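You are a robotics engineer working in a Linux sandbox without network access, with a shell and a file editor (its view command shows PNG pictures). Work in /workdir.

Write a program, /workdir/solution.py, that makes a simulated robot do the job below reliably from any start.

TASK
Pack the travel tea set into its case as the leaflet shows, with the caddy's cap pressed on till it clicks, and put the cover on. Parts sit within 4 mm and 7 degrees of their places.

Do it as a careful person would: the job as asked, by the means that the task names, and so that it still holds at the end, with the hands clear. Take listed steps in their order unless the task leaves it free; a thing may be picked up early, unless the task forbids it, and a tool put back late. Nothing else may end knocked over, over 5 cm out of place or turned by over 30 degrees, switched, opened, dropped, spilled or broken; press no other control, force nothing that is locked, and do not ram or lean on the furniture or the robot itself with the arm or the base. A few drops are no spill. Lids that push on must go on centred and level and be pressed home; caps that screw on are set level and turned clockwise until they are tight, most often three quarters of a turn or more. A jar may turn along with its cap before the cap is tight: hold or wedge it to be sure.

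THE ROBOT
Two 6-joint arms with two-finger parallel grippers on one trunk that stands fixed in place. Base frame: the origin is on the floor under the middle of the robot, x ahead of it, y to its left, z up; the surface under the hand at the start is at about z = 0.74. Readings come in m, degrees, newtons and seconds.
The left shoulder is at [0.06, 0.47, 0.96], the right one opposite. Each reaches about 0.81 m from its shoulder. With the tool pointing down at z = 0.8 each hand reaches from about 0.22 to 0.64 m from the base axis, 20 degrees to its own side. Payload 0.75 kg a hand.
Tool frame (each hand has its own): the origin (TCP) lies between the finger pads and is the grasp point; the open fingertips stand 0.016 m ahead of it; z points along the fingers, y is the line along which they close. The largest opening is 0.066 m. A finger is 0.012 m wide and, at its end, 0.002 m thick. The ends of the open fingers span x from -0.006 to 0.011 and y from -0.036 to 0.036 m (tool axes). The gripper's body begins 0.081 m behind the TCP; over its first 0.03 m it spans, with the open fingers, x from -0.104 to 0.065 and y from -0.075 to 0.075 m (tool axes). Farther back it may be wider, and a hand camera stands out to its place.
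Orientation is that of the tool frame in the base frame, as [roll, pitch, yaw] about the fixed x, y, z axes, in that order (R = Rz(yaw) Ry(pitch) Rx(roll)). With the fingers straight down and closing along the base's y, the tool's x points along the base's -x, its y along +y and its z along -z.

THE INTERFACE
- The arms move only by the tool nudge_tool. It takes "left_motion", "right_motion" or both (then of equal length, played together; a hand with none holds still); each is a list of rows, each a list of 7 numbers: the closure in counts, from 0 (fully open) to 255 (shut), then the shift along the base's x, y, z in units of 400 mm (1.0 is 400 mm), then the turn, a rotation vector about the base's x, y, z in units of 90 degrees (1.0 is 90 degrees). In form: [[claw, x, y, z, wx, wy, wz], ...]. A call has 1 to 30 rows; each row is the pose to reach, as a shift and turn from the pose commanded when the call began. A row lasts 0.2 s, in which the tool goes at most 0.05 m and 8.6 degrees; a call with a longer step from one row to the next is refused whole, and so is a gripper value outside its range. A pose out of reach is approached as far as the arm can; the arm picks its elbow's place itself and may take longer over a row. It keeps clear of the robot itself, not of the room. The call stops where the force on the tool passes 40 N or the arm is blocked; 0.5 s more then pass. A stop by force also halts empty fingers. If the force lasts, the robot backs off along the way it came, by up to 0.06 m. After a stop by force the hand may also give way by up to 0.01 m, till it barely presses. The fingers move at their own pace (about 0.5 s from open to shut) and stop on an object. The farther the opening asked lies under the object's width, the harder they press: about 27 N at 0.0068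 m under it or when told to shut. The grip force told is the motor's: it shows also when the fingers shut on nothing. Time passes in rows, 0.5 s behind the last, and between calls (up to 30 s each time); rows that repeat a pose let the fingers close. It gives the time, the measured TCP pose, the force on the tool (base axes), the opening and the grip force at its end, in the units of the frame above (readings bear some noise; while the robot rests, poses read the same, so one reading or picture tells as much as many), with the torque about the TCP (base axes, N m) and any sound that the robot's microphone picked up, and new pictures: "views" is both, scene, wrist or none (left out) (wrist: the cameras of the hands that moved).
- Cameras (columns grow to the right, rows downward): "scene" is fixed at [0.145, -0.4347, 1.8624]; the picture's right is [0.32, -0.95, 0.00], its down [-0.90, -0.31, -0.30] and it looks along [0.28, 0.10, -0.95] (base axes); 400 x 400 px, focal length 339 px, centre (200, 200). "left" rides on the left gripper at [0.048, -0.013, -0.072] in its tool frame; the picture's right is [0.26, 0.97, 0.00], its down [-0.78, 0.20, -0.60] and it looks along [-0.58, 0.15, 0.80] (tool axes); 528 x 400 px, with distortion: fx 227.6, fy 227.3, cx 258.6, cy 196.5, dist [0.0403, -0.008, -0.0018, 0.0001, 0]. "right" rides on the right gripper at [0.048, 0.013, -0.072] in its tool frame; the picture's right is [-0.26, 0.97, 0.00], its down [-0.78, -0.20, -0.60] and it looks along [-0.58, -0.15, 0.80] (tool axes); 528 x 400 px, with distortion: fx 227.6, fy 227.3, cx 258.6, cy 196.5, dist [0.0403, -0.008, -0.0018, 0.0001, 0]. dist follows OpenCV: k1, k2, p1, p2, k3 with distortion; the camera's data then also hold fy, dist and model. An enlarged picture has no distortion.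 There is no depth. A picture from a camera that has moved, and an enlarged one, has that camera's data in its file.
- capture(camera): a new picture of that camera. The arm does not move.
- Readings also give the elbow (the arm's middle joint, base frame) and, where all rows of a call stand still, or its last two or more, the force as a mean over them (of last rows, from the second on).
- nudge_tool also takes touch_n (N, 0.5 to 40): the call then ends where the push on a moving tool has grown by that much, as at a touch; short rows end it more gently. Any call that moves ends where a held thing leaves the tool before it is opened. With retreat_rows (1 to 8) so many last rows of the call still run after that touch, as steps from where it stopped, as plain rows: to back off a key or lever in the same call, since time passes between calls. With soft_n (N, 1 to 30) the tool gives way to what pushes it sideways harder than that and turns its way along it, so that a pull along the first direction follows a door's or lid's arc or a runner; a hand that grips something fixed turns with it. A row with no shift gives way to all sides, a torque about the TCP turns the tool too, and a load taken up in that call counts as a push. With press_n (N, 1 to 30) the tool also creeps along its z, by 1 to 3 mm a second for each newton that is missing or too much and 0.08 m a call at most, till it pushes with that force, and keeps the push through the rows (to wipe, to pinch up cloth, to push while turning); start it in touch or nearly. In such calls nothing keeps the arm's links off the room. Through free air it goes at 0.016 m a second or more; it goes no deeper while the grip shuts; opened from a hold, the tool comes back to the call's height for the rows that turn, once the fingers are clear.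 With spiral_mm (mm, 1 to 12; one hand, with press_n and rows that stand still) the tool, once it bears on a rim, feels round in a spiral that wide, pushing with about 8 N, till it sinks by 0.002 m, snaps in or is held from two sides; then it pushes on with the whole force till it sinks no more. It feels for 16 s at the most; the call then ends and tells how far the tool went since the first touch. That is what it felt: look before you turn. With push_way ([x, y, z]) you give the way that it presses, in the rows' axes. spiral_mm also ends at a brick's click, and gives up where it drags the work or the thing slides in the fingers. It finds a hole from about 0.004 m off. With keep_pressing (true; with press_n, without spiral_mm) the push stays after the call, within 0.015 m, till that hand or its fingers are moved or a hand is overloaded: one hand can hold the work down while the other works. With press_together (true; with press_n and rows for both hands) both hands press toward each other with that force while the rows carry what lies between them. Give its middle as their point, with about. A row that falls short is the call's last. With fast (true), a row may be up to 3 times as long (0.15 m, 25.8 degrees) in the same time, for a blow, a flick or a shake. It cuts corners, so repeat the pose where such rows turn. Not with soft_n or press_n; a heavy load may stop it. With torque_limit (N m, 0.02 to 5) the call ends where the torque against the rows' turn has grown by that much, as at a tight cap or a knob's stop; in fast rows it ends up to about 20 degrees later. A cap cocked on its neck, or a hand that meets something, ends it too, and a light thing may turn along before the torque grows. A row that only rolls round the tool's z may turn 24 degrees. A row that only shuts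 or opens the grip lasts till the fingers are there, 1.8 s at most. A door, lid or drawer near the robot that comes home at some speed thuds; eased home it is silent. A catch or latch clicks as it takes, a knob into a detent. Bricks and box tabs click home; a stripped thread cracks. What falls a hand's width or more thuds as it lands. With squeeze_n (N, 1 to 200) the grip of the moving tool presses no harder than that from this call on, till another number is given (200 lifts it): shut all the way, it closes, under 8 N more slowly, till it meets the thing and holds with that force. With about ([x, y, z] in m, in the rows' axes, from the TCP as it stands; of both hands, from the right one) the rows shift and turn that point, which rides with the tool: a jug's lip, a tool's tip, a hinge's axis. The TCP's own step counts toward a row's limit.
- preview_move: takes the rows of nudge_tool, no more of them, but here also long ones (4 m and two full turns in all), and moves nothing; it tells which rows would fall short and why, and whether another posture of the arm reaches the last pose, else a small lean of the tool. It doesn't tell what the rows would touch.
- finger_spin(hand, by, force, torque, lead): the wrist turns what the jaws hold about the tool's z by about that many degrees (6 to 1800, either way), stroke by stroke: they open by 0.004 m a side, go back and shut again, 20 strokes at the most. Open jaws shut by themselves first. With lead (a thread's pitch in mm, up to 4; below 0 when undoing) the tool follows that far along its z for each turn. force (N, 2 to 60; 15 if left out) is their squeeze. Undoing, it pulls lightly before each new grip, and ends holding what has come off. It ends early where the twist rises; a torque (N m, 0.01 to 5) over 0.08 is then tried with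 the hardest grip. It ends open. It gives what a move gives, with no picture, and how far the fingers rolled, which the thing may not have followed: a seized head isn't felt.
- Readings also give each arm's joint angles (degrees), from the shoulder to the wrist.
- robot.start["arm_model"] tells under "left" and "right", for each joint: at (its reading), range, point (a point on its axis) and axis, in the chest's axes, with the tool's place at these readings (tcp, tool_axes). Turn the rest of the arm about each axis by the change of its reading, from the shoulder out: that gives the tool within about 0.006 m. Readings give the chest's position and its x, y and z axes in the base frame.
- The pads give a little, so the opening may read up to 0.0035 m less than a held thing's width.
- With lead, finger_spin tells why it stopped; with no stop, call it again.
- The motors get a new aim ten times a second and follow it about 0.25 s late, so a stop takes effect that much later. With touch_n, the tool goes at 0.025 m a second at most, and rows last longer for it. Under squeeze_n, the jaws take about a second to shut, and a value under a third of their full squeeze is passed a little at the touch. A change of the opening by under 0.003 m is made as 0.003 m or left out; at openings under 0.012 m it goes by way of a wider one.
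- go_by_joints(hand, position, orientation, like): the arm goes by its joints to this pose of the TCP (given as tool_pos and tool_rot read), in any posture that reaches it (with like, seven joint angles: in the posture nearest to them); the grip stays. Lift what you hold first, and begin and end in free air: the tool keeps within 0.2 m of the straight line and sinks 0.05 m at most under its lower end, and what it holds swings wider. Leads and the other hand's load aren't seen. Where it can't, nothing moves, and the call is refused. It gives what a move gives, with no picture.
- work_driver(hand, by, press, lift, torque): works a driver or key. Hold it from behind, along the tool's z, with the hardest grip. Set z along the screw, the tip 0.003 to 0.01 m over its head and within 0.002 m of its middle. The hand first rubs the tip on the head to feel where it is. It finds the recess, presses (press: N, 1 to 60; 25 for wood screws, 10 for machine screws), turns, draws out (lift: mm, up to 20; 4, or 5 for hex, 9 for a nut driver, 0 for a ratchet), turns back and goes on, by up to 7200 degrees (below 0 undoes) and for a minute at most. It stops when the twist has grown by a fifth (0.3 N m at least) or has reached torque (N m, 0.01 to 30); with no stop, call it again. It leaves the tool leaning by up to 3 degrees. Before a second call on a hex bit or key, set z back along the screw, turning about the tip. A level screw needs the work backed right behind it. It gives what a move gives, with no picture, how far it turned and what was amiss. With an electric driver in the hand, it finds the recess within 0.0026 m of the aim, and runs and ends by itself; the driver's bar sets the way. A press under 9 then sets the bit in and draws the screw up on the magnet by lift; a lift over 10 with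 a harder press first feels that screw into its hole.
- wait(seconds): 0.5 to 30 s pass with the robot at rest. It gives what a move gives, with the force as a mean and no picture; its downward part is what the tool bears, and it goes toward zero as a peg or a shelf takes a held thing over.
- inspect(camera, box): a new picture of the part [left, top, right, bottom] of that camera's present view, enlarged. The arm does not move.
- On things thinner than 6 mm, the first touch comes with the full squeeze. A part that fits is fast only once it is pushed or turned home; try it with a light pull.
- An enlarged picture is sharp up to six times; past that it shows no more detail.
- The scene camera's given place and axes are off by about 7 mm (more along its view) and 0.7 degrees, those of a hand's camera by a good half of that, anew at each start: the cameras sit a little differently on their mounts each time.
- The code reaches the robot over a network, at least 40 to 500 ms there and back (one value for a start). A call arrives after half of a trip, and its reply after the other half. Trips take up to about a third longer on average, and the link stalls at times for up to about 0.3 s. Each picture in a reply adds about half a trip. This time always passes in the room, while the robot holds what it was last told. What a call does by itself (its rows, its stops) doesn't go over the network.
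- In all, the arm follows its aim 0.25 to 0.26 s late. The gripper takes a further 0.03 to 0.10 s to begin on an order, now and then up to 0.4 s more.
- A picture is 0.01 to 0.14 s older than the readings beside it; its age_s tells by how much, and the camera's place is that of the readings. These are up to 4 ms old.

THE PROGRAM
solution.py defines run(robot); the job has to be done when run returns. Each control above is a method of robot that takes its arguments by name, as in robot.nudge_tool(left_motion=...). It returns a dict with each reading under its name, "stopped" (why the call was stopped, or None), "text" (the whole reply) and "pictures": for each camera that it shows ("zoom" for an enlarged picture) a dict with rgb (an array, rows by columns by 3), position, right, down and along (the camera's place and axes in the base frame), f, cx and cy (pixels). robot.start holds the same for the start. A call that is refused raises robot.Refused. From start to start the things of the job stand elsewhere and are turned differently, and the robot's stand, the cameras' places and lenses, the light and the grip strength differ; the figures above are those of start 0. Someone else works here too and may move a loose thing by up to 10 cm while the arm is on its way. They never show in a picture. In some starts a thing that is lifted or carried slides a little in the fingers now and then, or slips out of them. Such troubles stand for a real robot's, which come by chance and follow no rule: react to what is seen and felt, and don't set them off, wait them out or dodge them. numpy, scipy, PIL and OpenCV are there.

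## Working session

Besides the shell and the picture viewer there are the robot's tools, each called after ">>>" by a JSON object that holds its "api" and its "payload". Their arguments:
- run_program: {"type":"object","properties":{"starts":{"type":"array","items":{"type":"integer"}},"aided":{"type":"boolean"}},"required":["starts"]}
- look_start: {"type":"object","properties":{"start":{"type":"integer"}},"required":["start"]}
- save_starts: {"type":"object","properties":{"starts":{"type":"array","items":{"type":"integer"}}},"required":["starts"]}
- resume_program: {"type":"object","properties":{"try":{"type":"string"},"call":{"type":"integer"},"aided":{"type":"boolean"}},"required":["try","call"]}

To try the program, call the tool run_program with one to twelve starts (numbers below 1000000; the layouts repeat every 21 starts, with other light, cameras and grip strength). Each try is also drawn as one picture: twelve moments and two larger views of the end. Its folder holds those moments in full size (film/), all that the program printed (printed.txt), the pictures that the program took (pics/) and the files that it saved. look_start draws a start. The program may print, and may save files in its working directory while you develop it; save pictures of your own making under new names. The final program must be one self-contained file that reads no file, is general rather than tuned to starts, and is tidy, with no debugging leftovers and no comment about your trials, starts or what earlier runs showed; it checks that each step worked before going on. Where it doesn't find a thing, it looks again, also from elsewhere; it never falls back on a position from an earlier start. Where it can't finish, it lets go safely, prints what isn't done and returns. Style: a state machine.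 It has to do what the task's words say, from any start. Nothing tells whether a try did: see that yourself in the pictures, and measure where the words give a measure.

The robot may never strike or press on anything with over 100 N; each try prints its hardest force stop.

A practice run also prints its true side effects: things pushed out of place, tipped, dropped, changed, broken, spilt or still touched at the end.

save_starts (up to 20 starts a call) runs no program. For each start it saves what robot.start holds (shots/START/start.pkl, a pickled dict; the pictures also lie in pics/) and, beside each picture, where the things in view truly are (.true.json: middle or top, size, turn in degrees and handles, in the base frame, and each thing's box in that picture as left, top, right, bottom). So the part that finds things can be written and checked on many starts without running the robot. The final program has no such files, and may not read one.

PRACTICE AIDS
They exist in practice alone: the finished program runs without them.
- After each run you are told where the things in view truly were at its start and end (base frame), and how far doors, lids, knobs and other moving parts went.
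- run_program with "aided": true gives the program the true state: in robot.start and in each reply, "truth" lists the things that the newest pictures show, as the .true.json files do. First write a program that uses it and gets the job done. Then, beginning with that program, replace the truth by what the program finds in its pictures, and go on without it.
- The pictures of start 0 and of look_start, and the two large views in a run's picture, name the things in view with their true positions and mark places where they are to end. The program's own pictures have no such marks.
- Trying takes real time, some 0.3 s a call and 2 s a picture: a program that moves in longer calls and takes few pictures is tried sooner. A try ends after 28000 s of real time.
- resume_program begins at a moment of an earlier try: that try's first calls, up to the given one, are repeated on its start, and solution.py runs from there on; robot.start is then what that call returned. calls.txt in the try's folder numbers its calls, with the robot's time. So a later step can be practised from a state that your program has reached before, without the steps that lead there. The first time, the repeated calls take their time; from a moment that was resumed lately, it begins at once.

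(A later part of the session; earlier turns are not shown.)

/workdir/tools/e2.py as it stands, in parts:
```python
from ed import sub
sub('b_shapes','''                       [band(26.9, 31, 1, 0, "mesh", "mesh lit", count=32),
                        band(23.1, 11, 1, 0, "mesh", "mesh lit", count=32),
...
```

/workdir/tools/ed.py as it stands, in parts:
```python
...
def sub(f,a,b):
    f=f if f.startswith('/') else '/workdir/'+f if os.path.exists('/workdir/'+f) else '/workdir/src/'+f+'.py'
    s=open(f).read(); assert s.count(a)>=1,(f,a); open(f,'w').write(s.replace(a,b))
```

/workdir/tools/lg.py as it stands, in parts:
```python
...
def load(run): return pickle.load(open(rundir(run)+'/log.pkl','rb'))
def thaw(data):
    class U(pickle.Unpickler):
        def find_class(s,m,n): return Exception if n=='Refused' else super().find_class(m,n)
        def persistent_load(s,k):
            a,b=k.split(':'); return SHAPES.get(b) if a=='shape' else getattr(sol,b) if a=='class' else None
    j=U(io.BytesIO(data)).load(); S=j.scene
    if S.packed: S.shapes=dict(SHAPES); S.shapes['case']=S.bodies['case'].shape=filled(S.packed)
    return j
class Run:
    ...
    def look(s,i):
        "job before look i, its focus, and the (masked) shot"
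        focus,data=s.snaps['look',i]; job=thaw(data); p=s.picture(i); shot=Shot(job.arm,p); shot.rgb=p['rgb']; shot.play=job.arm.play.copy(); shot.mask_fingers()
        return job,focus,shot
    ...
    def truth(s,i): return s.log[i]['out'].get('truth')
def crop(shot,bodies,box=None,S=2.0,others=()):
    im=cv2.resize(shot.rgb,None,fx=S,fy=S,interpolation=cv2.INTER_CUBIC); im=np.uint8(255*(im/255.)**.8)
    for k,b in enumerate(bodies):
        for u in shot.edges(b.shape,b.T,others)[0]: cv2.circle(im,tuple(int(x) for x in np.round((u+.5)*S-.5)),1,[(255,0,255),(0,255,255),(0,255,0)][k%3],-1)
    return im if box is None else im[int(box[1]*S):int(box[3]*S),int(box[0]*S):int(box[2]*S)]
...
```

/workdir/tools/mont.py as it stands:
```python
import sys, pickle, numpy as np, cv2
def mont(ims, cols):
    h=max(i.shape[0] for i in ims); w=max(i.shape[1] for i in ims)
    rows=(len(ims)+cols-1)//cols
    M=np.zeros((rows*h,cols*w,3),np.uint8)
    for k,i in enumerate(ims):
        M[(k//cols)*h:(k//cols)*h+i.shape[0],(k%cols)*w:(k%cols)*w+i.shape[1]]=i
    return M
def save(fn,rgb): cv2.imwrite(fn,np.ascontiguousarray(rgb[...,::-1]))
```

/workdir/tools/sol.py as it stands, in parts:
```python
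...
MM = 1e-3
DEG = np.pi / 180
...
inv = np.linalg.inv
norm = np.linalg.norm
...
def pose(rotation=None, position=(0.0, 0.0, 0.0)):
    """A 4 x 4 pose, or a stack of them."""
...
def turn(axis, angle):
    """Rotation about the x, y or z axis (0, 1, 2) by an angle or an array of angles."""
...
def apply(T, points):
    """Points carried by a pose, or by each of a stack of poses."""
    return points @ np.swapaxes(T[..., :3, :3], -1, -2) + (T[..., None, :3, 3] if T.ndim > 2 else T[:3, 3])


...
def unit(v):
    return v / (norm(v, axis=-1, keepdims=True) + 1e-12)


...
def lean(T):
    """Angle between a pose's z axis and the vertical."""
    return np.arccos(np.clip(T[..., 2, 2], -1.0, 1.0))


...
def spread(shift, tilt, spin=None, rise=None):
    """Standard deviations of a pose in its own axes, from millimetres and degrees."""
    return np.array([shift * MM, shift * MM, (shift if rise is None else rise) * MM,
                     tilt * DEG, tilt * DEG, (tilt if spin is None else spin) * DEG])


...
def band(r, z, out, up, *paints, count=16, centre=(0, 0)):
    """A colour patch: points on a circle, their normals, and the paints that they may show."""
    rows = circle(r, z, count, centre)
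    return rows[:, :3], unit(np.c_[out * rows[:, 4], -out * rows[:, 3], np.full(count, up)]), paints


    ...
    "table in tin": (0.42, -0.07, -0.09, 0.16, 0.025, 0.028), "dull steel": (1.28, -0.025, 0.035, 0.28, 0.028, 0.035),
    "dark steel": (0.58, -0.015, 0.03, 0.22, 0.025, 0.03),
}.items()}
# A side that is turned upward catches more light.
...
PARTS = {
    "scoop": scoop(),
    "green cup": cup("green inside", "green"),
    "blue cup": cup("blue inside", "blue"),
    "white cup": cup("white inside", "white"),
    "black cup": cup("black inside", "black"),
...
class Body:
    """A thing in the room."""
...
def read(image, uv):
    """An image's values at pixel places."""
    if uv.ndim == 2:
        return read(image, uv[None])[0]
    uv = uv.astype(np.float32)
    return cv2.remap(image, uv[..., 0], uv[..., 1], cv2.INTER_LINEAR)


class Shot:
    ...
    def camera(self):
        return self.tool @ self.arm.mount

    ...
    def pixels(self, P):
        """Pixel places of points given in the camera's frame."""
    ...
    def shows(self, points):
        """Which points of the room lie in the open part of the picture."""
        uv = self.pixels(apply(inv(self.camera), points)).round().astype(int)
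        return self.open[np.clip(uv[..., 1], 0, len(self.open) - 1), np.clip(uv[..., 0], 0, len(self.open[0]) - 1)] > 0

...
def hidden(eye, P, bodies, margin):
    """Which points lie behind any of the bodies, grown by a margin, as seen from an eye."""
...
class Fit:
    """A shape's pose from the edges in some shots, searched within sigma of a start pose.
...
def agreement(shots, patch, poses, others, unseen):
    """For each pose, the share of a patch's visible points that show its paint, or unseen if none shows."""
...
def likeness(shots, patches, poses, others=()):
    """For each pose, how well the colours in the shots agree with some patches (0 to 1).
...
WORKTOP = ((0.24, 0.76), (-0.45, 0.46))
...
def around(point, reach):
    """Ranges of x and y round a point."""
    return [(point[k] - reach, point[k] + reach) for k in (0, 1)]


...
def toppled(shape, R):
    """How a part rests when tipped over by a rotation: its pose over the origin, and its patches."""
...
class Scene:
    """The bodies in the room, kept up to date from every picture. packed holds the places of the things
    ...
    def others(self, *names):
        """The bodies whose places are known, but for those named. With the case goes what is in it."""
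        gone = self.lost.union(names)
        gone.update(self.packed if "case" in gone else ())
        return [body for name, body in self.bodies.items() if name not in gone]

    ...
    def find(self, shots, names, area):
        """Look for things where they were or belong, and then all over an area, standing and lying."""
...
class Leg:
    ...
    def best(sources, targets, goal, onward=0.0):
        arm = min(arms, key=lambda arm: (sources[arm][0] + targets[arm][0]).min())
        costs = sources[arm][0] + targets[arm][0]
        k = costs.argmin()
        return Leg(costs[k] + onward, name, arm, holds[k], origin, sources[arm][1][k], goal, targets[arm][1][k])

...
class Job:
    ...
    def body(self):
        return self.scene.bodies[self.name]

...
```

```bash
cd /workdir; cat src/c_view.py; for s in 49 57 60; do echo "== $s"; grep -n "black cup" runs/043_start$s/trace.txt | grep -v "LOST {'black cup'}  $" | head -n 30; done
```

```text
# ---------------------------------------------------------------- pictures and edge fitting

GAMMA, CLOSE_BY = 2.2, 0.15
LIP_LIGHT = np.float32([0.3, 0.45, 0.75])  # how much red, green and blue tell a lip from what is beside it


def camera_pose(picture):
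    u, _, v = np.linalg.svd(np.stack([picture["right"], picture["down"], picture["along"]], 1))
    return pose(u @ v, picture["position"])


def read(image, uv):
    """An image's values at pixel places."""
    if uv.ndim == 2:
        return read(image, uv[None])[0]
    uv = uv.astype(np.float32)
    return cv2.remap(image, uv[..., 0], uv[..., 1], cv2.INTER_LINEAR)


class Shot:
    """A hand camera's picture, with the joint readings and the opening that go with it.
    play is how far the joints were off their readings in this one shot."""

    def __init__(self, arm, picture):
        self.arm, self.fingers, self.play, self.cached = arm, fingers(arm.width), np.zeros(6), (None, None)
        self.q = joints(arm.given_base, camera_pose(picture) @ inv(arm.given_mount))
        self.focal = np.float32([picture["f"], picture["fy"]])
        self.centre = np.float32([picture["cx"], picture["cy"]]) - 0.5
        self.distortion = np.float32(picture["dist"])
        self.light = cv2.GaussianBlur(picture["rgb"].astype(np.float32) ** GAMMA, (0, 0), 0.7)
        self.colour, self.paints = np.log(self.light ** (1 / GAMMA) + 12) @ TINTS, {}
        self.open = np.zeros(self.light.shape[:2], np.uint8)
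        self.open[2:-2, 2:-2] = 255

    @property
    def tool(self):
        q = self.q + self.arm.offset + self.play
        key = q.tobytes() + self.arm.base.tobytes()
        if key != self.cached[0]:
            self.cached = key, chain(self.arm.base, q)[0]
        return self.cached[1]

    @property
    def camera(self):
        return self.tool @ self.arm.mount

    def mask(self, shape, T):
        """Leave out the pixels that a shape hides, and return them."""
        mask = np.zeros_like(self.open)
        for piece in shape.pieces:
            hull = cv2.convexHull(self.pixels(apply(inv(self.camera) @ T, piece.points)).astype(np.float32))
            cv2.fillConvexPoly(mask, np.round(hull).astype(np.int32), 255)
        self.open[cv2.dilate(mask, np.ones((7, 7))) > 0] = 0
        return mask

    def mask_fingers(self):
        """Leave out the fingers, and take their grey as the colour reference."""
        inside = self.colour[cv2.erode(self.mask(self.fingers, self.tool), np.ones((9, 9))) > 0]
        self.colour -= np.median(inside[inside[:, 0] <= np.percentile(inside[:, 0], 75)], axis=0)

    def painted(self, paints):
        """A picture of how well each pixel fits any of some paints (0 to 255)."""
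        for name in set(paints) - set(self.paints):
            off = np.square((self.colour - PAINTS[name][:3]) / PAINTS[name][3:]) @ np.float32([1, 1, 1]) / 7
            self.paints[name] = (255 / (1 + off * off * off)).astype(np.uint8)
        return functools.reduce(np.maximum, (self.paints[name] for name in paints))

    def pixels(self, P):
        """Pixel places of points given in the camera's frame."""
        depth = np.maximum(P[..., 2], MM)
        x, y = np.clip(P[..., 0] / depth, -9, 9), np.clip(P[..., 1] / depth, -9, 9)
        k1, k2, p1, p2, k3 = self.distortion
        r = np.minimum(x * x + y * y, 3.0)
        gain = 1 + r * (k1 + r * (k2 + r * k3)) + 2 * p1 * y + 2 * p2 * x
        return np.stack([x * gain + p2 * r, y * gain + p1 * r], -1) * self.focal + self.centre

    def shows(self, points):
        """Which points of the room lie in the open part of the picture."""
        uv = self.pixels(apply(inv(self.camera), points)).round().astype(int)
        return self.open[np.clip(uv[..., 1], 0, len(self.open) - 1), np.clip(uv[..., 0], 0, len(self.open[0]) - 1)] > 0

    def samples(self, shape, T, others):
        """A shape's visible drawn edges, and its silhouettes where they keep clear of those.
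        A plain ring that is seen edge on is left to the silhouette."""
        camera, fallen = self.camera, lean(T) > 35 * DEG
        seen, eye = inv(camera) @ T, apply(inv(T), camera[:3, 3])
        parts = [lip(shape.fine, eye) if fallen or norm(eye - shape.middle) < CLOSE_BY else shape.edges]
        if fallen and shape.round:
            parts[0] = parts[0][(parts[0][:, 6] != 0) | (np.abs(unit(eye - parts[0][:, :3])[:, 2]) > 0.2)]
        for piece, count, low, high in shape.outlines:
            P, tangents = piece.outline(eye, count)
            parts.append(np.c_[P, tangents, np.zeros(count)][fallen | (P[:, 2] > low * MM) & (P[:, 2] < high * MM)])
        rows = np.concatenate(parts)
        some = np.flatnonzero(self.shows(apply(T, rows[:, :3])))
        some = some[~hidden(camera[:3, 3], apply(T, rows[some, :3]), [Body("", shape.walls, T)], -0.6 * MM)]
        P, drawn = apply(seen, rows[some, :3]), some < len(parts[0])
        uv = self.pixels(P)
        apart = norm(uv[:, None] - uv[drawn], axis=2).min(1, initial=np.inf)
        rows = rows[some[drawn | (apart > 3 + 0.4 / np.maximum(P[:, 2], 0.05))]]
        return rows[~hidden(camera[:3, 3], apply(T, rows[:, :3]), others, 1.5 * MM)]

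    def edges(self, shape, T, others):
        """A shape's visible edge samples: pixel, normal, band half width, and slope by pose."""
        inside = [Body(body.name, body.shape, T @ body.T) for body in shape.contents]
        rows = self.samples(shape, T, [*others, *inside])
        for body, placed in zip(shape.contents, inside):
            own = self.samples(body.shape, placed.T, [*others, Body("", shape, T), *(set(inside) - {placed})])
            rows = np.r_[rows, np.c_[apply(body.T, own[:, :3]), own[:, 3:6] @ body.T[:3, :3].T, own[:, 6]]]
        T = inv(self.camera) @ T
        P = apply(T, rows[:, :3])
        uv = self.pixels(P)
        tangent = unit(self.pixels(P + 1e-4 * rows[:, 3:6] @ T[:3, :3].T) - uv)
        normal = np.stack([tangent[:, 1], -tangent[:, 0]], 1)
        slope = np.stack([((self.pixels(P + 1e-5 * T[:3, k]) - uv) * normal).sum(1) / 1e-5 for k in range(3)], 1)
        return uv, normal, rows[:, 6] * norm(slope, axis=1), np.c_[slope, np.cross(rows[:, :3], slope)]

    def response(self, uv, normal, band, offsets):
        """How much like an edge, or like a bright band, the picture is along each normal."""
        tangent = normal[:, None, ::-1] * [-1, 1]
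        at = uv[:, None] + offsets[:, None] * normal[:, None]

        def colours(by):
            there = at + by[:, None, None] * normal[:, None]
            return sum(read(self.light, there + k * tangent) for k in (-1, 0, 1)) / 3

        reach = np.where(band > 0, band * 1.3 + 1.2, 1.0)
        before, after = colours(-reach), colours(reach)
        level = GAMMA * ((before + after).mean(1, keepdims=True) / 2 + 16 ** GAMMA)
        strength = norm((after - before) / level, axis=2)
        strength[(band[:, None] < 0) & ((after - before).sum(2) > 0)] *= 0.2
        if (band > 0).any():
            middle = (colours(-0.4 * band) + colours(0.4 * band)) / 2
            rise, fall = (np.maximum((middle - side) / level @ LIP_LIGHT, 0) for side in (before, after))
            strength = np.where(band[:, None] > 0, np.minimum(rise, fall) + 0.3 * np.sqrt(rise * fall), strength)
        sides = reach[:, None, None] * normal[:, None]
        return strength * (read(self.open, at - sides) > 250) * (read(self.open, at + sides) > 250)


def hidden(eye, P, bodies, margin):
    """Which points lie behind any of the bodies, grown by a margin, as seen from an eye."""
    result = np.zeros(len(P), bool)
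    far = norm(P - eye, axis=1)
    rays = (P - eye) / far[:, None]
    for body in bodies:
        middle = body.middle - eye
        nearest = rays @ middle
        half = np.sqrt(np.maximum((body.shape.size + 3 * MM) ** 2 - (middle @ middle - nearest ** 2), 0))
        end = np.minimum(nearest + half, far - (MM if margin < 0 else 5 * MM))
        some = np.flatnonzero((half > 0) & (end > nearest - half) & ~result)
        if len(some):
            at = end[some, None] - np.linspace(0, 1, 16) ** 1.7 * (end - nearest + half)[some, None]
            result[some] = body.gap(eye + rays[some, None] * at[..., None]).min(1) < margin
    return result


class Fit:
    """A shape's pose from the edges in some shots, searched within sigma of a start pose.

    sigma is in the shape's own axes, or in those of a pivot. information is the weight of the
    result and support the share of edges that agree with it.
    """

    DRAWS = np.random.default_rng(0).normal(size=(600, 6)) * np.linspace(0, 1.3, 600)[:, None] ** 0.5

    def __init__(self, shots, shape, start, sigma, others=(), pivot=None):
        self.T, self.information, self.support, self.count = start, np.zeros((6, 6)), 0.0, 0
        self.root = frame_twists(start if pivot is None else pivot, start) * sigma
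        for search in (2.2, 0.7, 0.0, 0.0):
            seen = [(shot, shot.edges(shape, self.T, others)) for shot in shots]
            seen = [(shot, edges) for shot, edges in seen if len(edges[0]) > 7]
            self.count = sum(len(edges[0]) for _, edges in seen)
            if self.count < 12:
                self.support = 0.0
                return
            J = np.concatenate([edges[3] for _, edges in seen])
            width = np.clip(search * np.percentile(norm(J @ self.root, axis=1), 80), 3.0, 30.0)
            offsets = np.arange(-np.ceil(width) - 1, np.ceil(width) + 1.1, 0.5)
            strength = np.concatenate([shot.response(*edges[:3], offsets) for shot, edges in seen]).astype(np.float32)
            starts = self._search(strength, offsets, J, self.root * search / 2.2) if width > 3.0 else []
            results = self._refine(strength, offsets, J, log6(inv(start) @ self.T), [np.zeros(6), *starts])
            _, x, self.information, self.support = max(results, key=lambda result: result[0])
            self.T = self.T @ exp6(x)

    @property
    def merit(self):
        """The support, marked down where it rests on few samples."""
        return self.support * self.count / (self.count + 12)

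    def _search(self, strength, offsets, J, root):
        """A few small pose changes that lay many samples on edges, by random search."""
        slopes, every, centres = 2 * (J @ root).T, np.arange(len(J)), np.zeros((1, 6))
        for scale in (1.0, 0.45, 0.2):
            merit = cv2.GaussianBlur(strength / (strength + 0.15), (0, 1), sigmaX=max(1.0, 0.33 * offsets[-1] * scale))
            trials = np.resize(centres, self.DRAWS.shape) + scale * self.DRAWS
            moves = trials @ slopes
            index = np.clip(np.round(moves - 2 * offsets[0]).astype(int), 0, len(offsets) - 1)
            score, chosen = merit[every, index].mean(1) - 0.001 * (trials ** 2).sum(1), []
            for _ in range(5):
                chosen.append(score.argmax())
                score[np.abs(moves - moves[chosen[-1]]).mean(1) < 0.3 * offsets[-1] * scale ** 0.5] = -np.inf
            centres = trials[chosen]
        return centres @ root.T

    def _refine(self, strength, offsets, J, strayed, starts):
        """Robust least squares on the nearest strong edge of each sample. For each start it gives
        the result's merit, the pose change, its information and its support."""
        a, b, c = strength[:, :-2], strength[:, 1:-1], strength[:, 2:]
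        peak = np.where((b >= a) & (b > c) & (b > 0.04) & (a > 0) & (c > 0), b / (b + 0.15), 0.0)
        place = offsets[1:-1] + 0.25 * np.clip((a - c) / np.minimum(a - 2 * b + c, -1e-6), -1, 1)
        stiffness, every = inv(self.root @ self.root.T), np.arange(len(J))
        blur = np.hypot(0.9, 0.3 * MM * norm(J[:, :3], axis=1))[:, None]
        place, J = place / blur, J / blur
        for x in starts:
            for tolerance in np.geomspace(max(1.5, offsets[-1] / 8), 1.2, 5):
                miss = place - (J @ x)[:, None]
                best = (peak ** 2 * np.exp(-0.5 * (miss / (1.5 * tolerance)) ** 2)).argmax(1)
                miss, found = miss[every, best], peak[every, best]
                weight = min(1.0, 60 / len(J)) / 0.5 ** 2 * found / (1 + (miss / tolerance) ** 2) ** 2
                information = J.T @ (J * weight[:, None])
                x = x + np.linalg.solve(information + stiffness, J.T @ (weight * miss) - stiffness @ (strayed + x))
            support = float(np.mean(np.minimum(found / 0.4, 1) * np.exp(-0.5 * miss ** 2)))
            yield support - 0.002 * (strayed + x) @ stiffness @ (strayed + x), x, information, support


def agreement(shots, patch, poses, others, unseen):
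    """For each pose, the share of a patch's visible points that show its paint, or unseen if none shows."""
    points, normals, paints, poses = np.float32(patch[0]), np.float32(patch[1]), patch[2], np.float32(poses)
    P, N = apply(poses, points), normals @ np.swapaxes(poses[:, :3, :3], 1, 2)
    middles, size = P.mean(1), norm(points - points.mean(0), axis=1).max()
    agreed, seen = np.zeros((2, len(poses)))
    for shot in shots:
        camera = shot.camera.astype(np.float32)
        C = (middles - camera[:3, 3]) @ camera[:3, :3]
        some = np.flatnonzero((np.abs(C[:, :2]) < C[:, 2:] * [1.2, 0.9] + 1.5 * size).all(1))
        if len(some):
            rays = P[some] - camera[:3, 3]
            far = np.einsum("ijk,ijk->ij", rays, rays)
            facing = -np.einsum("ijk,ijk->ij", rays, N[some]) / np.sqrt(far)
            uv = shot.pixels((rays.reshape(-1, 3) @ camera[:3, :3]).reshape(rays.shape))
            weight = (read(shot.open, uv) > 250) * np.clip(3 * facing - 0.3, 0, 1) / (0.3 + far / 0.09)
            if others and weight.any():
                weight[weight > 0] *= ~hidden(camera[:3, 3], P[some][weight > 0], others, 1.5 * MM)
            agreed[some] += (weight * read(shot.painted(paints), uv)).mean(1) / 255
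            seen[some] += weight.mean(1)
    return (agreed + 0.08 * unseen) / (seen + 0.08)


def likeness(shots, patches, poses, others=()):
    """For each pose, how well the colours in the shots agree with some patches (0 to 1).
    Of many poses, only the better ones are tried on the later patches."""
    score, left = np.ones(len(poses)), np.arange(len(poses))
    for later, patch in enumerate(patches):
        left = left[np.argsort(-score[left])[:max(300, len(left) // 5)]] if later else left
        for chunk in np.array_split(left, len(left) // 8000 + 1):
            score[chunk] *= agreement(shots, patch, poses[chunk], others, 0.45 if later else 0.25) + 0.05
    result = np.zeros(len(poses))
    result[left] = score[left] ** (1 / len(patches)) - 0.05
    return result


== 49
2:== black cup left cost 0.6 tilt 9/9 seat t=76 cpu=32 wall=186
3:   look 45: 9 seen | black cup 0.96 [0.  3.1 0.6] tilt 0/0 
4:   look 47: 7 seen | black cup 0.94 [-0.8  2.6  0.6] tilt 0/0 
5:52 carry black cup w=45.4 f=[-2.5  1.2  2.9]
7:   DROP 59 black cup way let go at [0.382, 0.119, 0.849] tilt 39 -> []
10:59 recover black cup w=66.0 f=[ 1.4 -2.7  0.3]
11:The black cup has slipped out of the fingers.
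12:60 search black cup w=0.0 f=[ 2.2 -2.1  0.1]
16:== black cup left cost 9.8 tilt 49/52 seat t=165 cpu=46 wall=285
17:   look 71: 0 seen LOST {'black cup'} | black cup UNSEEN [-100.6  -46.9   14.2] tilt 101/64 
18:71 search black cup w=62.9 f=[ 5.3 -4.5  0.9]
22:== black cup right cost 1.8 tilt 30/26 seat t=212 cpu=58 wall=352
23:   look 86: 1 seen LOST {'black cup'} | black cup UNSEEN [ -24.9 -176.2   19.4] tilt 56/64 
24:86 search black cup w=63.1 f=[10.8  9.4 -2.3]
28:93 search black cup w=66.0 f=[-6.5 -4.5 -0.3]
46:== black cup left cost 21.8 tilt 42/38 [0.397, 0.072, 0.764] t=346 cpu=117 wall=565
47:   look 140: 2 seen | black cup 0.69 [-2.3  2.9 -1. ] tilt 159/64 
48:== black cup left cost 21.8 tilt 53/23 [0.447, 0.075, 0.764] t=397 cpu=130 wall=621
49:   look 145: 3 seen | black cup 0.77 [ 2.9 15.8  1.3] tilt 165/64 
50:== black cup left cost 21.1 tilt 38/38 [0.397, 0.072, 0.764] t=425 cpu=144 wall=670
51:   look 150: 1 seen | black cup UNSEEN [ 2.9 15.9  1.3] tilt 165/64 
53:   look 155: 3 seen LOST {'black cup'} | white cup 0.96 [-1.1  2.1 -0.6] tilt 0/0 
54:   look 157: 3 seen LOST {'black cup'} | white cup 0.94 [-0.8  2.9 -0.3] tilt 0/0 
56:   look 163: 2 seen LOST {'black cup'}  | held 0.87 [-0.7  4.8  0.2] tilt 0/0 grip [-2.3  0.1  1.  -0.3  0.2  0.1]
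63:   look 175: 2 seen LOST {'black cup', 'white cup'}  
64:   look 177: 2 seen LOST {'black cup', 'white cup'}  
65:   look 179: 2 seen LOST {'black cup', 'white cup'}  
118:272 make_room black cup w=58.0 f=[14.1  9.5 -3.2]
119:272 finish black cup w=58.0 f=[14.1  9.5 -3.2]
120:END calls=276 t=750 cpu=200 wall=1062 left: ['scoop', 'blue cup', 'black cup', 'pot', 'pitcher', 'caddy', 'cap', 'infuser', 'lid', 'cover'] {'black cup': 7, 'blocked': 3, ('search', 'black cup'): 6, ('search', 'white cup'): 2, ('search', 'green cup'): 2, 'room': 1}
== 57
67:== black cup left cost 3.0 tilt 1/0 [0.31, -0.015, 0.74] t=348 cpu=52 wall=478
68:   look 162: 5 seen | black cup 0.82 [6.2 0.3 0.7] tilt 1/0 
69:   look 164: 5 seen | black cup 0.98 [6.3 0.3 0.7] tilt 1/0 
70:167 carry black cup w=45.4 f=[-5.3  3.4  3.9]
72:   DROP 175 black cup goal let go at [0.311, -0.014, 0.85] tilt 39 -> []
75:175 recover black cup w=66.1 f=[-3.3  2.6  1.5]
76:The black cup has slipped out of the fingers.
77:176 search black cup w=0.0 f=[-5.8  5.5  0.1]
81:183 search black cup w=66.1 f=[-4.9 13.7 -1.4]
99:220 search black cup w=66.1 f=[7.6 7.  0.4]
103:== black cup right cost 89.9 tilt 24/38 [0.4, 0.075, 0.781] t=548 cpu=115 wall=744
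104:   look 236: 2 seen | black cup UNSEEN [-56.8  13.6  -3.6] tilt 153/0 
105:236 search black cup w=63.0 f=[1.8 0.7 3.2]
109:== black cup right cost 12.8 tilt 12/0 [0.298, -0.027, 0.764] t=608 cpu=138 wall=814
110:   look 250: 3 seen | black cup 0.73 [ -66.6 -221.4    4.9] tilt 81/64 
111:== black cup right cost 12.2 tilt 9/9 [0.298, -0.003, 0.759] t=639 cpu=152 wall=860
112:   look 253: 2 seen | black cup UNSEEN [ -66.6 -221.4    4.9] tilt 81/64 
113:253 finish black cup w=63.0 f=[2.8 1.  0.9]
114:END calls=256 t=666 cpu=153 wall=880 left: ['scoop', 'blue cup', 'black cup', 'pot', 'pitcher', 'caddy', 'cap', 'infuser', 'lid', 'cover'] {'blocked': 3, ('search', 'white cup'): 2, ('search', 'green cup'): 2, 'black cup': 4, ('search', 'black cup'): 6}
== 60
77:== black cup left cost 3.0 tilt 1/0 [0.31, -0.015, 0.74] t=393 cpu=65 wall=532
78:   look 183: 7 seen | black cup 0.99 [3.6 0.8 0.4] tilt 1/0 
79:   look 185: 7 seen | black cup 0.97 [3.7 0.6 0.4] tilt 1/0 
80:188 carry black cup w=45.3 f=[-1.9  0.4  3.2]
82:   DROP 195 black cup goal let go at [0.309, -0.015, 0.849] tilt 48 -> []
85:195 recover black cup w=66.0 f=[-0.5  2.2  1.4]
86:The black cup has slipped out of the fingers.
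87:196 search black cup w=0.0 f=[0.1 0.8 1.9]
91:203 search black cup w=66.0 f=[-5.5 13.6 -2.4]
109:240 search black cup w=66.0 f=[9.6 9.2 1.9]
113:249 search black cup w=66.0 f=[-4.  12.4 -1.5]
131:285 search black cup w=66.0 f=[10.2  7.3 -0.1]
135:294 search black cup w=66.0 f=[-4.8 12.6 -2.2]
153:== black cup left cost 22.2 tilt 53/38 [0.412, 0.087, 0.772] t=812 cpu=189 wall=1030
154:   look 337: 0 seen | black cup UNSEEN [ 96.9 534.3  -5.3] tilt 172/0 
155:337 finish black cup w=63.0 f=[1.9 2.7 2.6]
156:END calls=341 t=872 cpu=189 wall=1061 left: ['scoop', 'blue cup', 'black cup', 'pot', 'pitcher', 'caddy', 'cap', 'infuser', 'lid', 'cover'] {'blocked': 3, ('search', 'green cup'): 2, 'white cup': 3, ('search', 'white cup'): 2, ('search', 'black cup'): 6}
```

```bash
cd /workdir/tools; export OMP_NUM_THREADS=1; cat > b1.py <<'EOF'
# b1.py: cache lying black cup cases with the true pose, draw them
from lg import *
cupS=PARTS['black cup']
def searches(d,name='black cup'):
    R=Run(d); keys=[k for k in R.snaps if k[0]=='state']
    for a,b in zip(keys,keys[1:]):
        if a[2]!='search': continue
        j=thaw(R.snaps[a])
        if j.name!=name: continue
        looks=[k[1] for k in R.snaps if k[0]=='look' and a[1]<k[1]<=b[1] and k[1] in R.files]
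        if not looks: continue
        ts=[t for i in looks for t in R.truth(i) or [] if t['name']=='tasting cup' and t['tilt']>20]
        yield R,a,b,j,looks,(ts[-1] if ts else None)
if __name__=='__main__':
  cases=[]; ims=[]
  for d in sorted(glob.glob('../runs/043*')):
    d=os.path.basename(d); n=0
    for R,a,b,j,looks,t in searches(d):
        S=thaw(R.snaps[b]).scene; T=S.bodies['black cup'].T
        print(d,a[1],len(looks),t and (t['centre'],t['tilt'],t['yaw']),'LOST' if 'black cup' in S.lost else ((apply(T,cupS.middle)-(t['centre'] if t else 0))/MM,round(lean(T)/DEG)),flush=True)
        if t is None or len(looks)>4 or n: continue
        n+=1
        shots=[R.look(i)[2] for i in looks]; S.lost.add('black cup'); others=S.others('black cup'); best=None
        for az in np.arange(0,360,15):
            Rm=turn(2,az*DEG)@turn(0,t['tilt']*DEG); T=pose(Rm,np.array(t['centre'])-Rm@cupS.middle)
            f=Fit(shots,cupS,T,spread(2.5,5),others,pose(None,t['centre']))
            if best is None or f.support>best[0].support: best=(f,az)
        f,az=best
        print('    az',az,'sup %.2f n %d'%(f.support,f.count),(apply(f.T,cupS.middle)-t['centre'])/MM,'lean %.0f'%(lean(f.T)/DEG),flush=True)
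        cases.append((d,a,b,looks,f.T,t))
        for s in (shots+shots)[:3]:
            c=s.pixels(apply(inv(s.camera),np.array(t['centre'])[None]))[0].astype(int); c=np.clip(c,[45,45],[528-45,400-45])
            ims.append(crop(s,[Body('i',cupS,f.T)],(c[0]-45,c[1]-45,c[0]+45,c[1]+45),3,others))
  pickle.dump(cases,open('../out/bcases.pkl','wb'))
  n=6; ims+= [np.zeros_like(ims[0])]*(-len(ims)%n)
  cv2.imwrite('../out/m1.png',np.vstack([np.hstack(ims[i:i+n]) for i in range(0,len(ims),n)])[...,::-1])
EOF
time python b1.py
```

```text
043_start42 55 3 None (array([ 415.4 , -327.31,  781.54]), 16)
043_start44 163 3 None (array([ 465.35, -463.96,  766.42]), 0)
043_start46 144 3 None (array([302.73, -13.29, 756.5 ]), 0)
043_start48 187 3 None (array([419.25, 183.95, 764.5 ]), 0)
043_start48 225 3 None (array([ 306.17, -105.75,  756.5 ]), 0)
043_start49 60 3 ([0.338, 0.113, 0.76], 64, -175.0) (array([-100.59,  -46.89,   14.23]), 101)
    az 300 sup 0.78 n 238 [-3.51  3.13  1.34] lean 64
043_start49 71 3 ([0.338, 0.113, 0.76], 64, -175.0) (array([ -24.9 , -176.18,   19.44]), 56)
043_start49 86 3 ([0.338, 0.113, 0.76], 64, -175.0) LOST
043_start49 93 17 ([0.338, 0.113, 0.76], 64, -175.0) (array([-3.33,  2.14, -0.22]), 167)
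043_start50 226 3 None (array([369.96, 101.94, 764.5 ]), 0)
043_start51 238 3 ([0.36, 0.009, 0.76], 64, -9.0) LOST
    az 0 sup 0.76 n 239 [-2.31  2.62  2.06] lean 64
043_start51 245 17 ([0.36, 0.009, 0.76], 64, -9.0) LOST
043_start51 282 3 ([0.36, 0.009, 0.76], 64, -9.0) (array([-2.36,  0.74,  0.1 ]), 63)
043_start52 174 3 None (array([ 502.24, -366.17,  766.65]), 0)
043_start53 263 3 ([0.349, -0.029, 0.76], 64, 170.0) (array([-123.99, -121.8 ,   17.89]), 83)
    az 15 sup 0.80 n 274 [ 1.17 -3.67 -1.5 ] lean 63
043_start53 278 3 ([0.349, -0.029, 0.76], 64, 170.0) (array([ 1.25, -4.77,  0.9 ]), 62)
043_start57 176 3 ([0.299, -0.074, 0.76], 64, -162.0) LOST
    az 15 sup 0.78 n 192 [ 3.25  0.69 -0.46] lean 61
043_start57 183 17 ([0.299, -0.074, 0.76], 64, -162.0) LOST
043_start57 220 3 ([0.299, -0.074, 0.76], 64, -162.0) (array([113.23, -95.37,   3.4 ]), 153)
043_start57 236 3 ([0.299, -0.074, 0.76], 64, -162.0) (array([ -59.21, -221.68,    8.24]), 102)
043_start60 196 3 ([0.289, -0.048, 0.76], 64, 155.0) LOST
    az 345 sup 0.78 n 255 [0.79 1.35 2.77] lean 63
043_start60 203 17 ([0.289, -0.048, 0.76], 64, 155.0) LOST
043_start60 240 3 ([0.289, -0.048, 0.76], 64, 155.0) LOST
043_start60 249 17 ([0.289, -0.048, 0.76], 64, 155.0) LOST
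043_start60 285 3 ([0.289, -0.048, 0.76], 64, 155.0) LOST
043_start60 294 17 ([0.289, -0.048, 0.76], 64, 155.0) (array([227.93, 844.33,  -0.26]), 172)
043_start62 137 3 ([0.364, 0.01, 0.76], 64, -165.0) LOST
    az 45 sup 0.81 n 273 [0.31 0.19 1.36] lean 64
043_start62 147 17 ([0.364, 0.01, 0.76], 64, -165.0) LOST
043_start62 187 3 ([0.364, 0.01, 0.76], 64, -165.0) LOST
043_start62 194 17 ([0.364, 0.01, 0.76], 64, -165.0) LOST
043_start62 233 3 ([0.364, 0.01, 0.76], 64, -165.0) (array([-0.08,  0.33, -1.31]), 153)
real	0m10.670s
user	0m9.728s
sys	0m0.688s
```

View /workdir/out/m1.png

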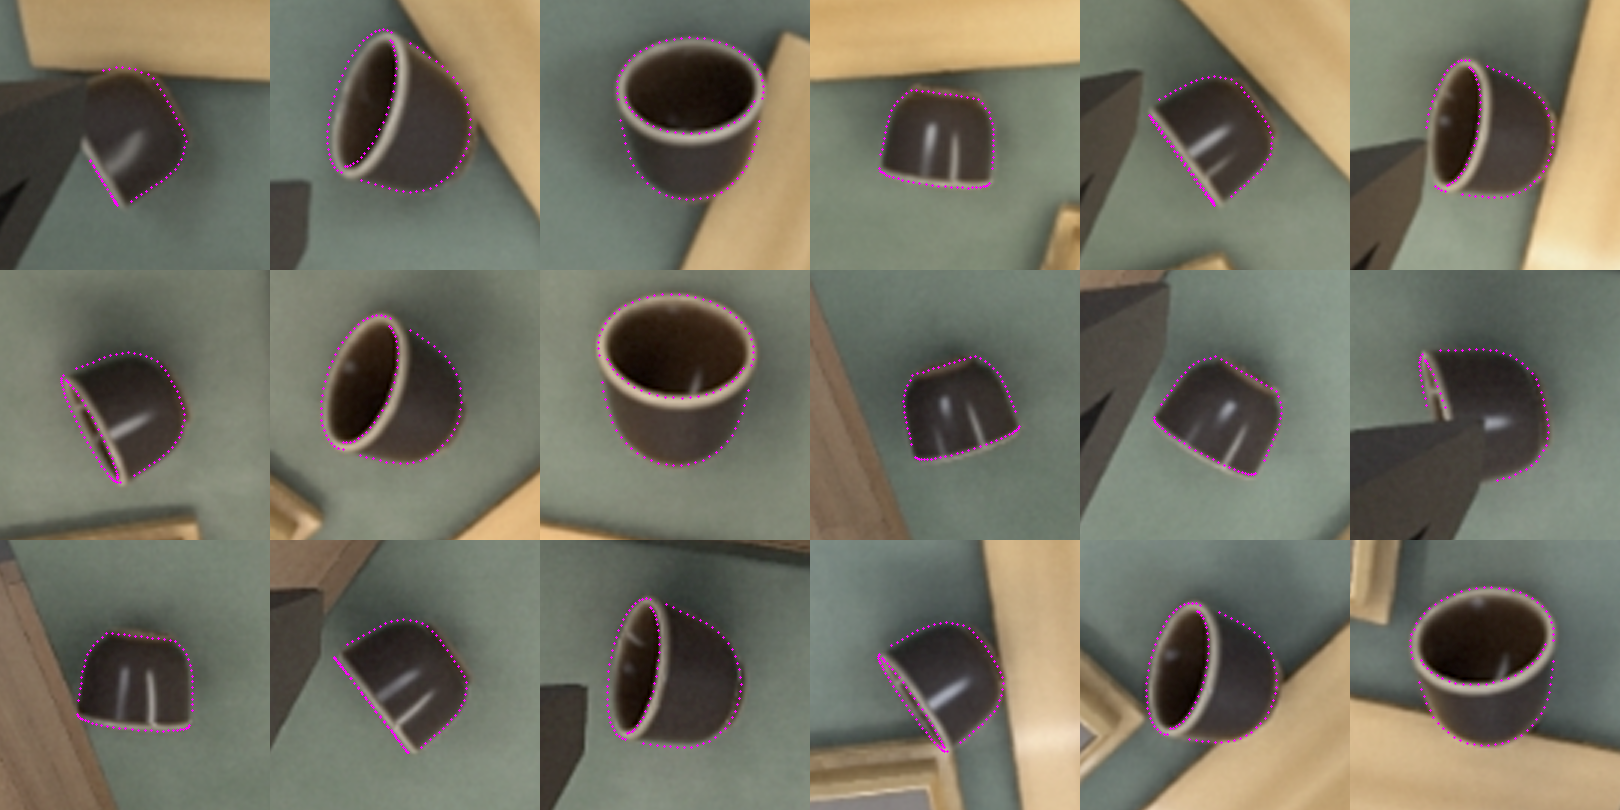

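```bash
cd /workdir/tools; export OMP_NUM_THREADS=1; cat > b2.py <<'EOF'
from b1 import *
cases=pickle.load(open('../out/bcases.pkl','rb')); runs={}
p=cupS.patches
surf={'outside':p[2],'rim':p[1],'inside':p[0],'sole':band(8,0,0,-1)}
data=collections.defaultdict(list)
for d,a,b,looks,T,t in cases:
    R=runs.setdefault(d,Run(d)); shots=[R.look(i)[2] for i in looks]; S=thaw(R.snaps[b]).scene; others=S.others('black cup')
    pt=toppled(cupS,T[:3,:3])[1]
    print(d,a[1],'lean %.0f'%(lean(T)/DEG),[(p[2][0],round(float(agreement(shots,p,T[None],others,.45)[0]),2)) for p in pt],'like %.2f'%likeness(shots,pt,T[None],others)[0])
    for s in shots:
        for k,(P,N,_) in surf.items():
            W=apply(T,P); n=N@T[:3,:3].T; v=unit(s.camera[:3,3]-W); f=(n*v).sum(1); ok=(f>.3)&s.shows(W)&~hidden(s.camera[:3,3],W,others,1.5*MM)
            c=read(s.colour,s.pixels(apply(inv(s.camera),W))); refl=2*f[:,None]*n-v
            for i in np.flatnonzero(ok): data[k].append(np.r_[c[i],n[i,2],refl[i,2]])
for k,v in data.items():
    v=np.array(v)
    for lo,hi in((-1,-.3),(-.3,0),(0,.3),(.3,.5),(.5,.7),(.7,.85),(.85,1.1)):
        m=(v[:,3]>=lo)&(v[:,3]<hi)
        if m.sum()>4: print(k,lo,hi,m.sum(),np.percentile(v[m,:3],[10,50,90],axis=0).T.round(2).tolist())
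EOF
python b2.py
```

```text
043_start49 60 lean 64 [('black lit', 0.24), ('rim lit', 0.64), ('black inside lit', 0.9), ('table', 0.76)] like 0.56
043_start51 238 lean 64 [('black lit', 0.07), ('rim lit', 0.55), ('black inside lit', 0.9), ('table', 0.81)] like 0.43
043_start53 263 lean 63 [('black lit', 0.1), ('rim lit', 0.82), ('black inside lit', 0.9), ('table', 0.94)] like 0.52
043_start57 176 lean 61 [('black lit', 0.05), ('rim lit', 0.44), ('black inside lit', 0.41), ('table', 0.92)] like 0.32
043_start60 196 lean 63 [('black lit', 0.06), ('rim lit', 0.63), ('black inside lit', 0.88), ('table', 0.89)] like 0.44
043_start62 137 lean 64 [('black lit', 0.13), ('rim lit', 0.89), ('black inside lit', 0.94), ('table', 0.84)] like 0.55
outside 0 0.3 22 [[-0.17, 0.12, 0.49], [-0.08, -0.03, 0.18], [-0.28, -0.06, -0.03]]
outside 0.3 0.5 23 [[-0.26, -0.1, 0.22], [0.03, 0.07, 0.11], [-0.08, -0.04, 0.03]]
outside 0.5 0.7 60 [[-0.08, 0.15, 0.71], [0.02, 0.08, 0.1], [-0.09, -0.03, 0.02]]
outside 0.7 0.85 73 [[0.16, 0.3, 0.69], [-0.0, 0.07, 0.1], [-0.07, -0.01, 0.06]]
rim 0.3 0.5 125 [[0.89, 1.14, 1.39], [-0.03, 0.02, 0.04], [-0.11, -0.09, -0.06]]
inside 0.3 0.5 63 [[-0.66, -0.27, 0.4], [0.09, 0.22, 0.26], [-0.26, -0.19, -0.08]]
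```

```bash
cd /workdir/tools; export OMP_NUM_THREADS=1; python - <<'EOF'
from ed import *
sub('b_shapes','''    "dark steel": (0.58, -0.015, 0.03, 0.22, 0.025, 0.03),
''','''    "dark steel": (0.58, -0.015, 0.03, 0.22, 0.025, 0.03), "black lit": (0.2, 0.075, -0.025, 0.28, 0.03, 0.045),
''')
EOF
cd ..; cat build.py tools/dev.py | head -n 60; cat tools/ed.py; cd tools; cat > b3.py <<'EOF'
from b1 import *
big=len(sys.argv)>2
for d in sys.argv[1].split(','):
    n=0
    for R,a,b,j,looks,t in searches('043_start'+d):
        if (len(looks)>4)!=big or t is None: continue
        n+=1
        if n>2-big: break
        shots=[R.look(i)[2] for i in looks]; S=thaw(R.snaps[b]).scene; S.bodies['black cup'].T=j.scene.bodies['black cup'].T
        area=around(j.body.middle,.16) if len(looks)<5 else WORKTOP
        seen=[]; j0=Scene.judge
        def judge(s,shots,name,T):
            r=j0(s,shots,name,T); seen.append((r[0],norm(apply(r[1],cupS.middle)-t['centre'])/MM,lean(r[1])/DEG)); return r
        Scene.judge=judge; t0=time.time(); S.find(shots,['black cup'],area); Scene.judge=j0; T=S.bodies['black cup'].T
        seen.sort(reverse=True)
        print(d,a[1],len(looks),t['tilt'],'->','LOST' if 'black cup' in S.lost else ((apply(T,cupS.middle)-t['centre'])/MM,round(lean(T)/DEG),T[:3,2]),'%.0fs'%(time.time()-t0),
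              'near',np.array([s for s in seen if s[1]<15][:3]).round(2).tolist(),'far',np.array([s for s in seen if s[1]>=15][:1]).round(2).tolist(),flush=True)
EOF
python b3.py 49,51,53 > ../out/a.txt & python b3.py 57,60,62; wait; cat ../out/a.txt
```

```text
import glob,sys
def source(extra=()): return ''.join(open(f).read() for f in sorted(glob.glob('/workdir/src/*.py'))+list(extra))
if __name__=='__main__':
    # python build.py            -> the final program;   python build.py dev "stops=0, until='scoop'"  -> with the harness
    s=source()
    if len(sys.argv)>1: s+='DEVCFG = dict(%s)\n'%''.join(sys.argv[2:])+open('/workdir/exp/devrun.py').read()
    open('/workdir/solution.py','w').write(s.rstrip()+'\n'); compile(s,'solution','exec'); print(len(s.splitlines()),'lines')
import sys,pickle,glob,time; sys.path[:0]=['/workdir','/workdir/tools']
import build
import os
_t='/tmp/sol_%d.py'%os.getpid(); _f=open(_t,'w'); _f.write(build.source()); _f.close(); os.replace(_t,'/workdir/tools/sol.py')
from sol import *
import sol
from mont import mont,save
np.set_printoptions(suppress=True,linewidth=170,precision=2)
def loadlog(run): return pickle.load(open(sorted(glob.glob(f'/workdir/runs/{run}*/log.pkl'))[0],'rb'))
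def dots(v,pts,im=None,col=(255,0,255),S=2):
    if im is None: im=cv2.resize(v.rgb,None,fx=S,fy=S,interpolation=cv2.INTER_CUBIC)
    for u in pts: cv2.circle(im,tuple(int(x) for x in np.round((u+.5)*S-.5)),1,col,-1)
    return im
def logs(): return sorted(glob.glob('/workdir/runs/010*')+glob.glob('/workdir/runs/015*'))
def survey(d):
    log=pickle.load(open(d+'/log.pkl','rb'))
    class R: start=log[0]['out']
    arms={h:Arm(R,h) for h in HANDS}; shots=[]; tr={}
    for e in log:
        for t in e['out'].get('truth') or []:
            tr.setdefault((t['name'],tuple(np.round(t['centre'],2))),t)
        if e['name']=='nudge_tool':
            for a in arms.values(): a.reply=e['out']
        if e['name']=='capture' and e['args']['camera'] in HANDS:
            h=e['args']['camera']; shots.append(Shot(arms[h],e["out"]["pictures"][h])); shots[-1].rgb=e["out"]["pictures"][h]["rgb"]
    return arms,shots,list(tr.values())
def draw(s,bodies,S=1.5,im=None,col=(255,0,255)):
    if im is None: im=cv2.resize(s.rgb,None,fx=S,fy=S,interpolation=cv2.INTER_CUBIC)
    for b in bodies:
        e=s.edges(b.shape,b.T,[o for o in bodies if o is not b])[0] if len(b.shape.edges) or b.shape.outlines else np.concatenate([s.pixels(apply(inv(s.camera)@b.T,p[0])) for p in b.shape.patches])
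        for u in e: cv2.circle(im,tuple(int(x) for x in np.round((u+.5)*S-.5)),int(S>2.5 or len(b.shape.edges)+len(b.shape.outlines)==0),col,-1)
    return im
NAMES={'fitted tea case':'case','clay brewing pot':'pot','sharing pitcher':'pitcher','sealed travel caddy':'caddy','steel infuser':'infuser','clay pot lid':'lid','bamboo tea scoop':'scoop','bamboo case cover':'cover','travel caddy cap':'cap','tea ware board':'board','bamboo washing basket':'basket','travel tea set leaflet':'leaflet'}
def shape_of(n): return PARTS.get(n) or dict(case=CASE,cover=COVER,board=BOARD,basket=BASKET,leaflet=LEAFLET)[n]
def tbodies(tr):
    out={}; cups=['green cup','blue cup','white cup','black cup']
    for t in tr:
        n=NAMES.get(t['name']) or (cups.pop(0) if t['name']=='tasting cup' and cups else None)
        if not n or n in out: continue
        b=Body(n,shape_of(n),pose(turn(2,(t['yaw']+(90 if n in('basket','leaflet') else 0))*DEG),np.array(t['centre'])-[0,0,t['size'][2]/2])); b.tilt=t['tilt']; b.centre=np.array(t['centre']); b.half=t['size'][2]/2
        if b.tilt==0: b.T[2,3]=t['foot_top_z'][0]
        out[n]=b
    return out
def fit_fingers(M,s):
    f=max((Fit([s],s.fingers,s.camera@inv(m),spread(6,.45)) for m in (s.arm.mount,s.arm.given_mount)),key=lambda f:f.support)
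    if f.support>.75: f.information=f.information*.2; M.add(s,None,f); M.solve(2)
    return f.support
def calibrated(d):
    arms,shots,tr=survey(d); B=tbodies(tr); A,P,T=pickle.load(open('/workdir/out/tcal.pkl','rb'))[d]
    for h in HANDS: arms[h].offset,arms[h].mount,arms[h].base=A[h]
    for s,p in zip(shots,P): s.play=p; s.mask_fingers()
    for n,b in B.items(): b.T=T[n]
    return arms,shots,B
import os
def sub(f,a,b):
    f=f if f.startswith('/') else '/workdir/'+f if os.path.exists('/workdir/'+f) else '/workdir/src/'+f+'.py'
    s=open(f).read(); assert s.count(a)>=1,(f,a); open(f,'w').write(s.replace(a,b))
57 176 3 64 -> (array([3.19, 0.04, 1.59]), 66, array([ 0.1 , -0.9 ,  0.41])) 11s near [[0.4, 3.56, 65.57], [0.4, 3.36, 67.59], [0.3, 4.39, 54.64]] far [[0.22, 174.97, 175.76]]
57 220 3 64 -> (array([1.93, 0.67, 1.06]), 64, array([ 0.05, -0.9 ,  0.44])) 10s near [[0.41, 2.3, 63.97], [0.4, 1.79, 68.45], [0.29, 7.29, 83.93]] far [[0.22, 173.56, 177.73]]
60 196 3 64 -> (array([0.55, 1.65, 3.35]), 63, array([-0.3 , -0.84,  0.45])) 2s near [[0.53, 3.77, 63.38], [0.0, 14.58, 0.04]] far [[0.18, 262.85, 33.44]]
60 240 3 64 -> (array([0.89, 0.83, 2.36]), 63, array([-0.31, -0.84,  0.45])) 3s near [[0.57, 2.66, 63.3], [0.0, 14.29, 0.01]] far [[0.18, 262.58, 32.74]]
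62 137 3 64 -> (array([0.34, 0.18, 1.47]), 64, array([ 0.26, -0.86,  0.44])) 3s near [[0.56, 1.53, 63.79], [0.0, 7.5, 0.06]] far [[0.0, 278.09, 0.0]]
62 187 3 64 -> (array([ 0.37, -0.3 ,  0.57]), 64, array([ 0.26, -0.86,  0.44])) 3s near [[0.58, 0.74, 63.66]] far [[0.0, 278.64, 0.0]]
49 60 3 64 -> (array([-3.55,  3.14,  1.39]), 64, array([-0.83, -0.34,  0.44])) 5s near [[0.51, 4.94, 63.62], [0.0, 9.95, 0.06]] far [[0.0, 202.45, 67.85]]
49 71 3 64 -> (array([-5.02, -0.12,  3.78]), 64, array([-0.82, -0.36,  0.44])) 4s near [[0.46, 6.29, 63.91], [0.3, 8.83, 93.27]] far [[0.23, 168.07, 88.03]]
51 238 3 64 -> (array([-2.63,  2.88,  2.66]), 64, array([-0.19, -0.88,  0.44])) 3s near [[0.5, 4.72, 63.73], [0.0, 8.11, 0.05]] far [[0.24, 178.36, 64.95]]
51 282 3 64 -> (array([-0.84,  1.3 ,  0.7 ]), 64, array([-0.22, -0.87,  0.45])) 15s near [[0.34, 1.7, 63.57], [0.24, 5.78, 36.67]] far [[0.26, 15.99, 35.26]]
53 263 3 64 -> (array([ 1.15, -3.73, -1.18]), 63, array([ 0.12, -0.89,  0.45])) 2s near [[0.59, 4.08, 63.28], [0.0, 11.31, 0.03]] far [[0.0, 279.36, 0.0]]
53 278 3 64 -> (array([ 3.36, -2.67, -0.54]), 63, array([ 0.1 , -0.88,  0.46])) 3s near [[0.48, 4.32, 62.59], [0.3, 11.94, 63.17], [0.26, 4.92, 59.61]] far [[0.0, 407.35, 0.0]]
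```

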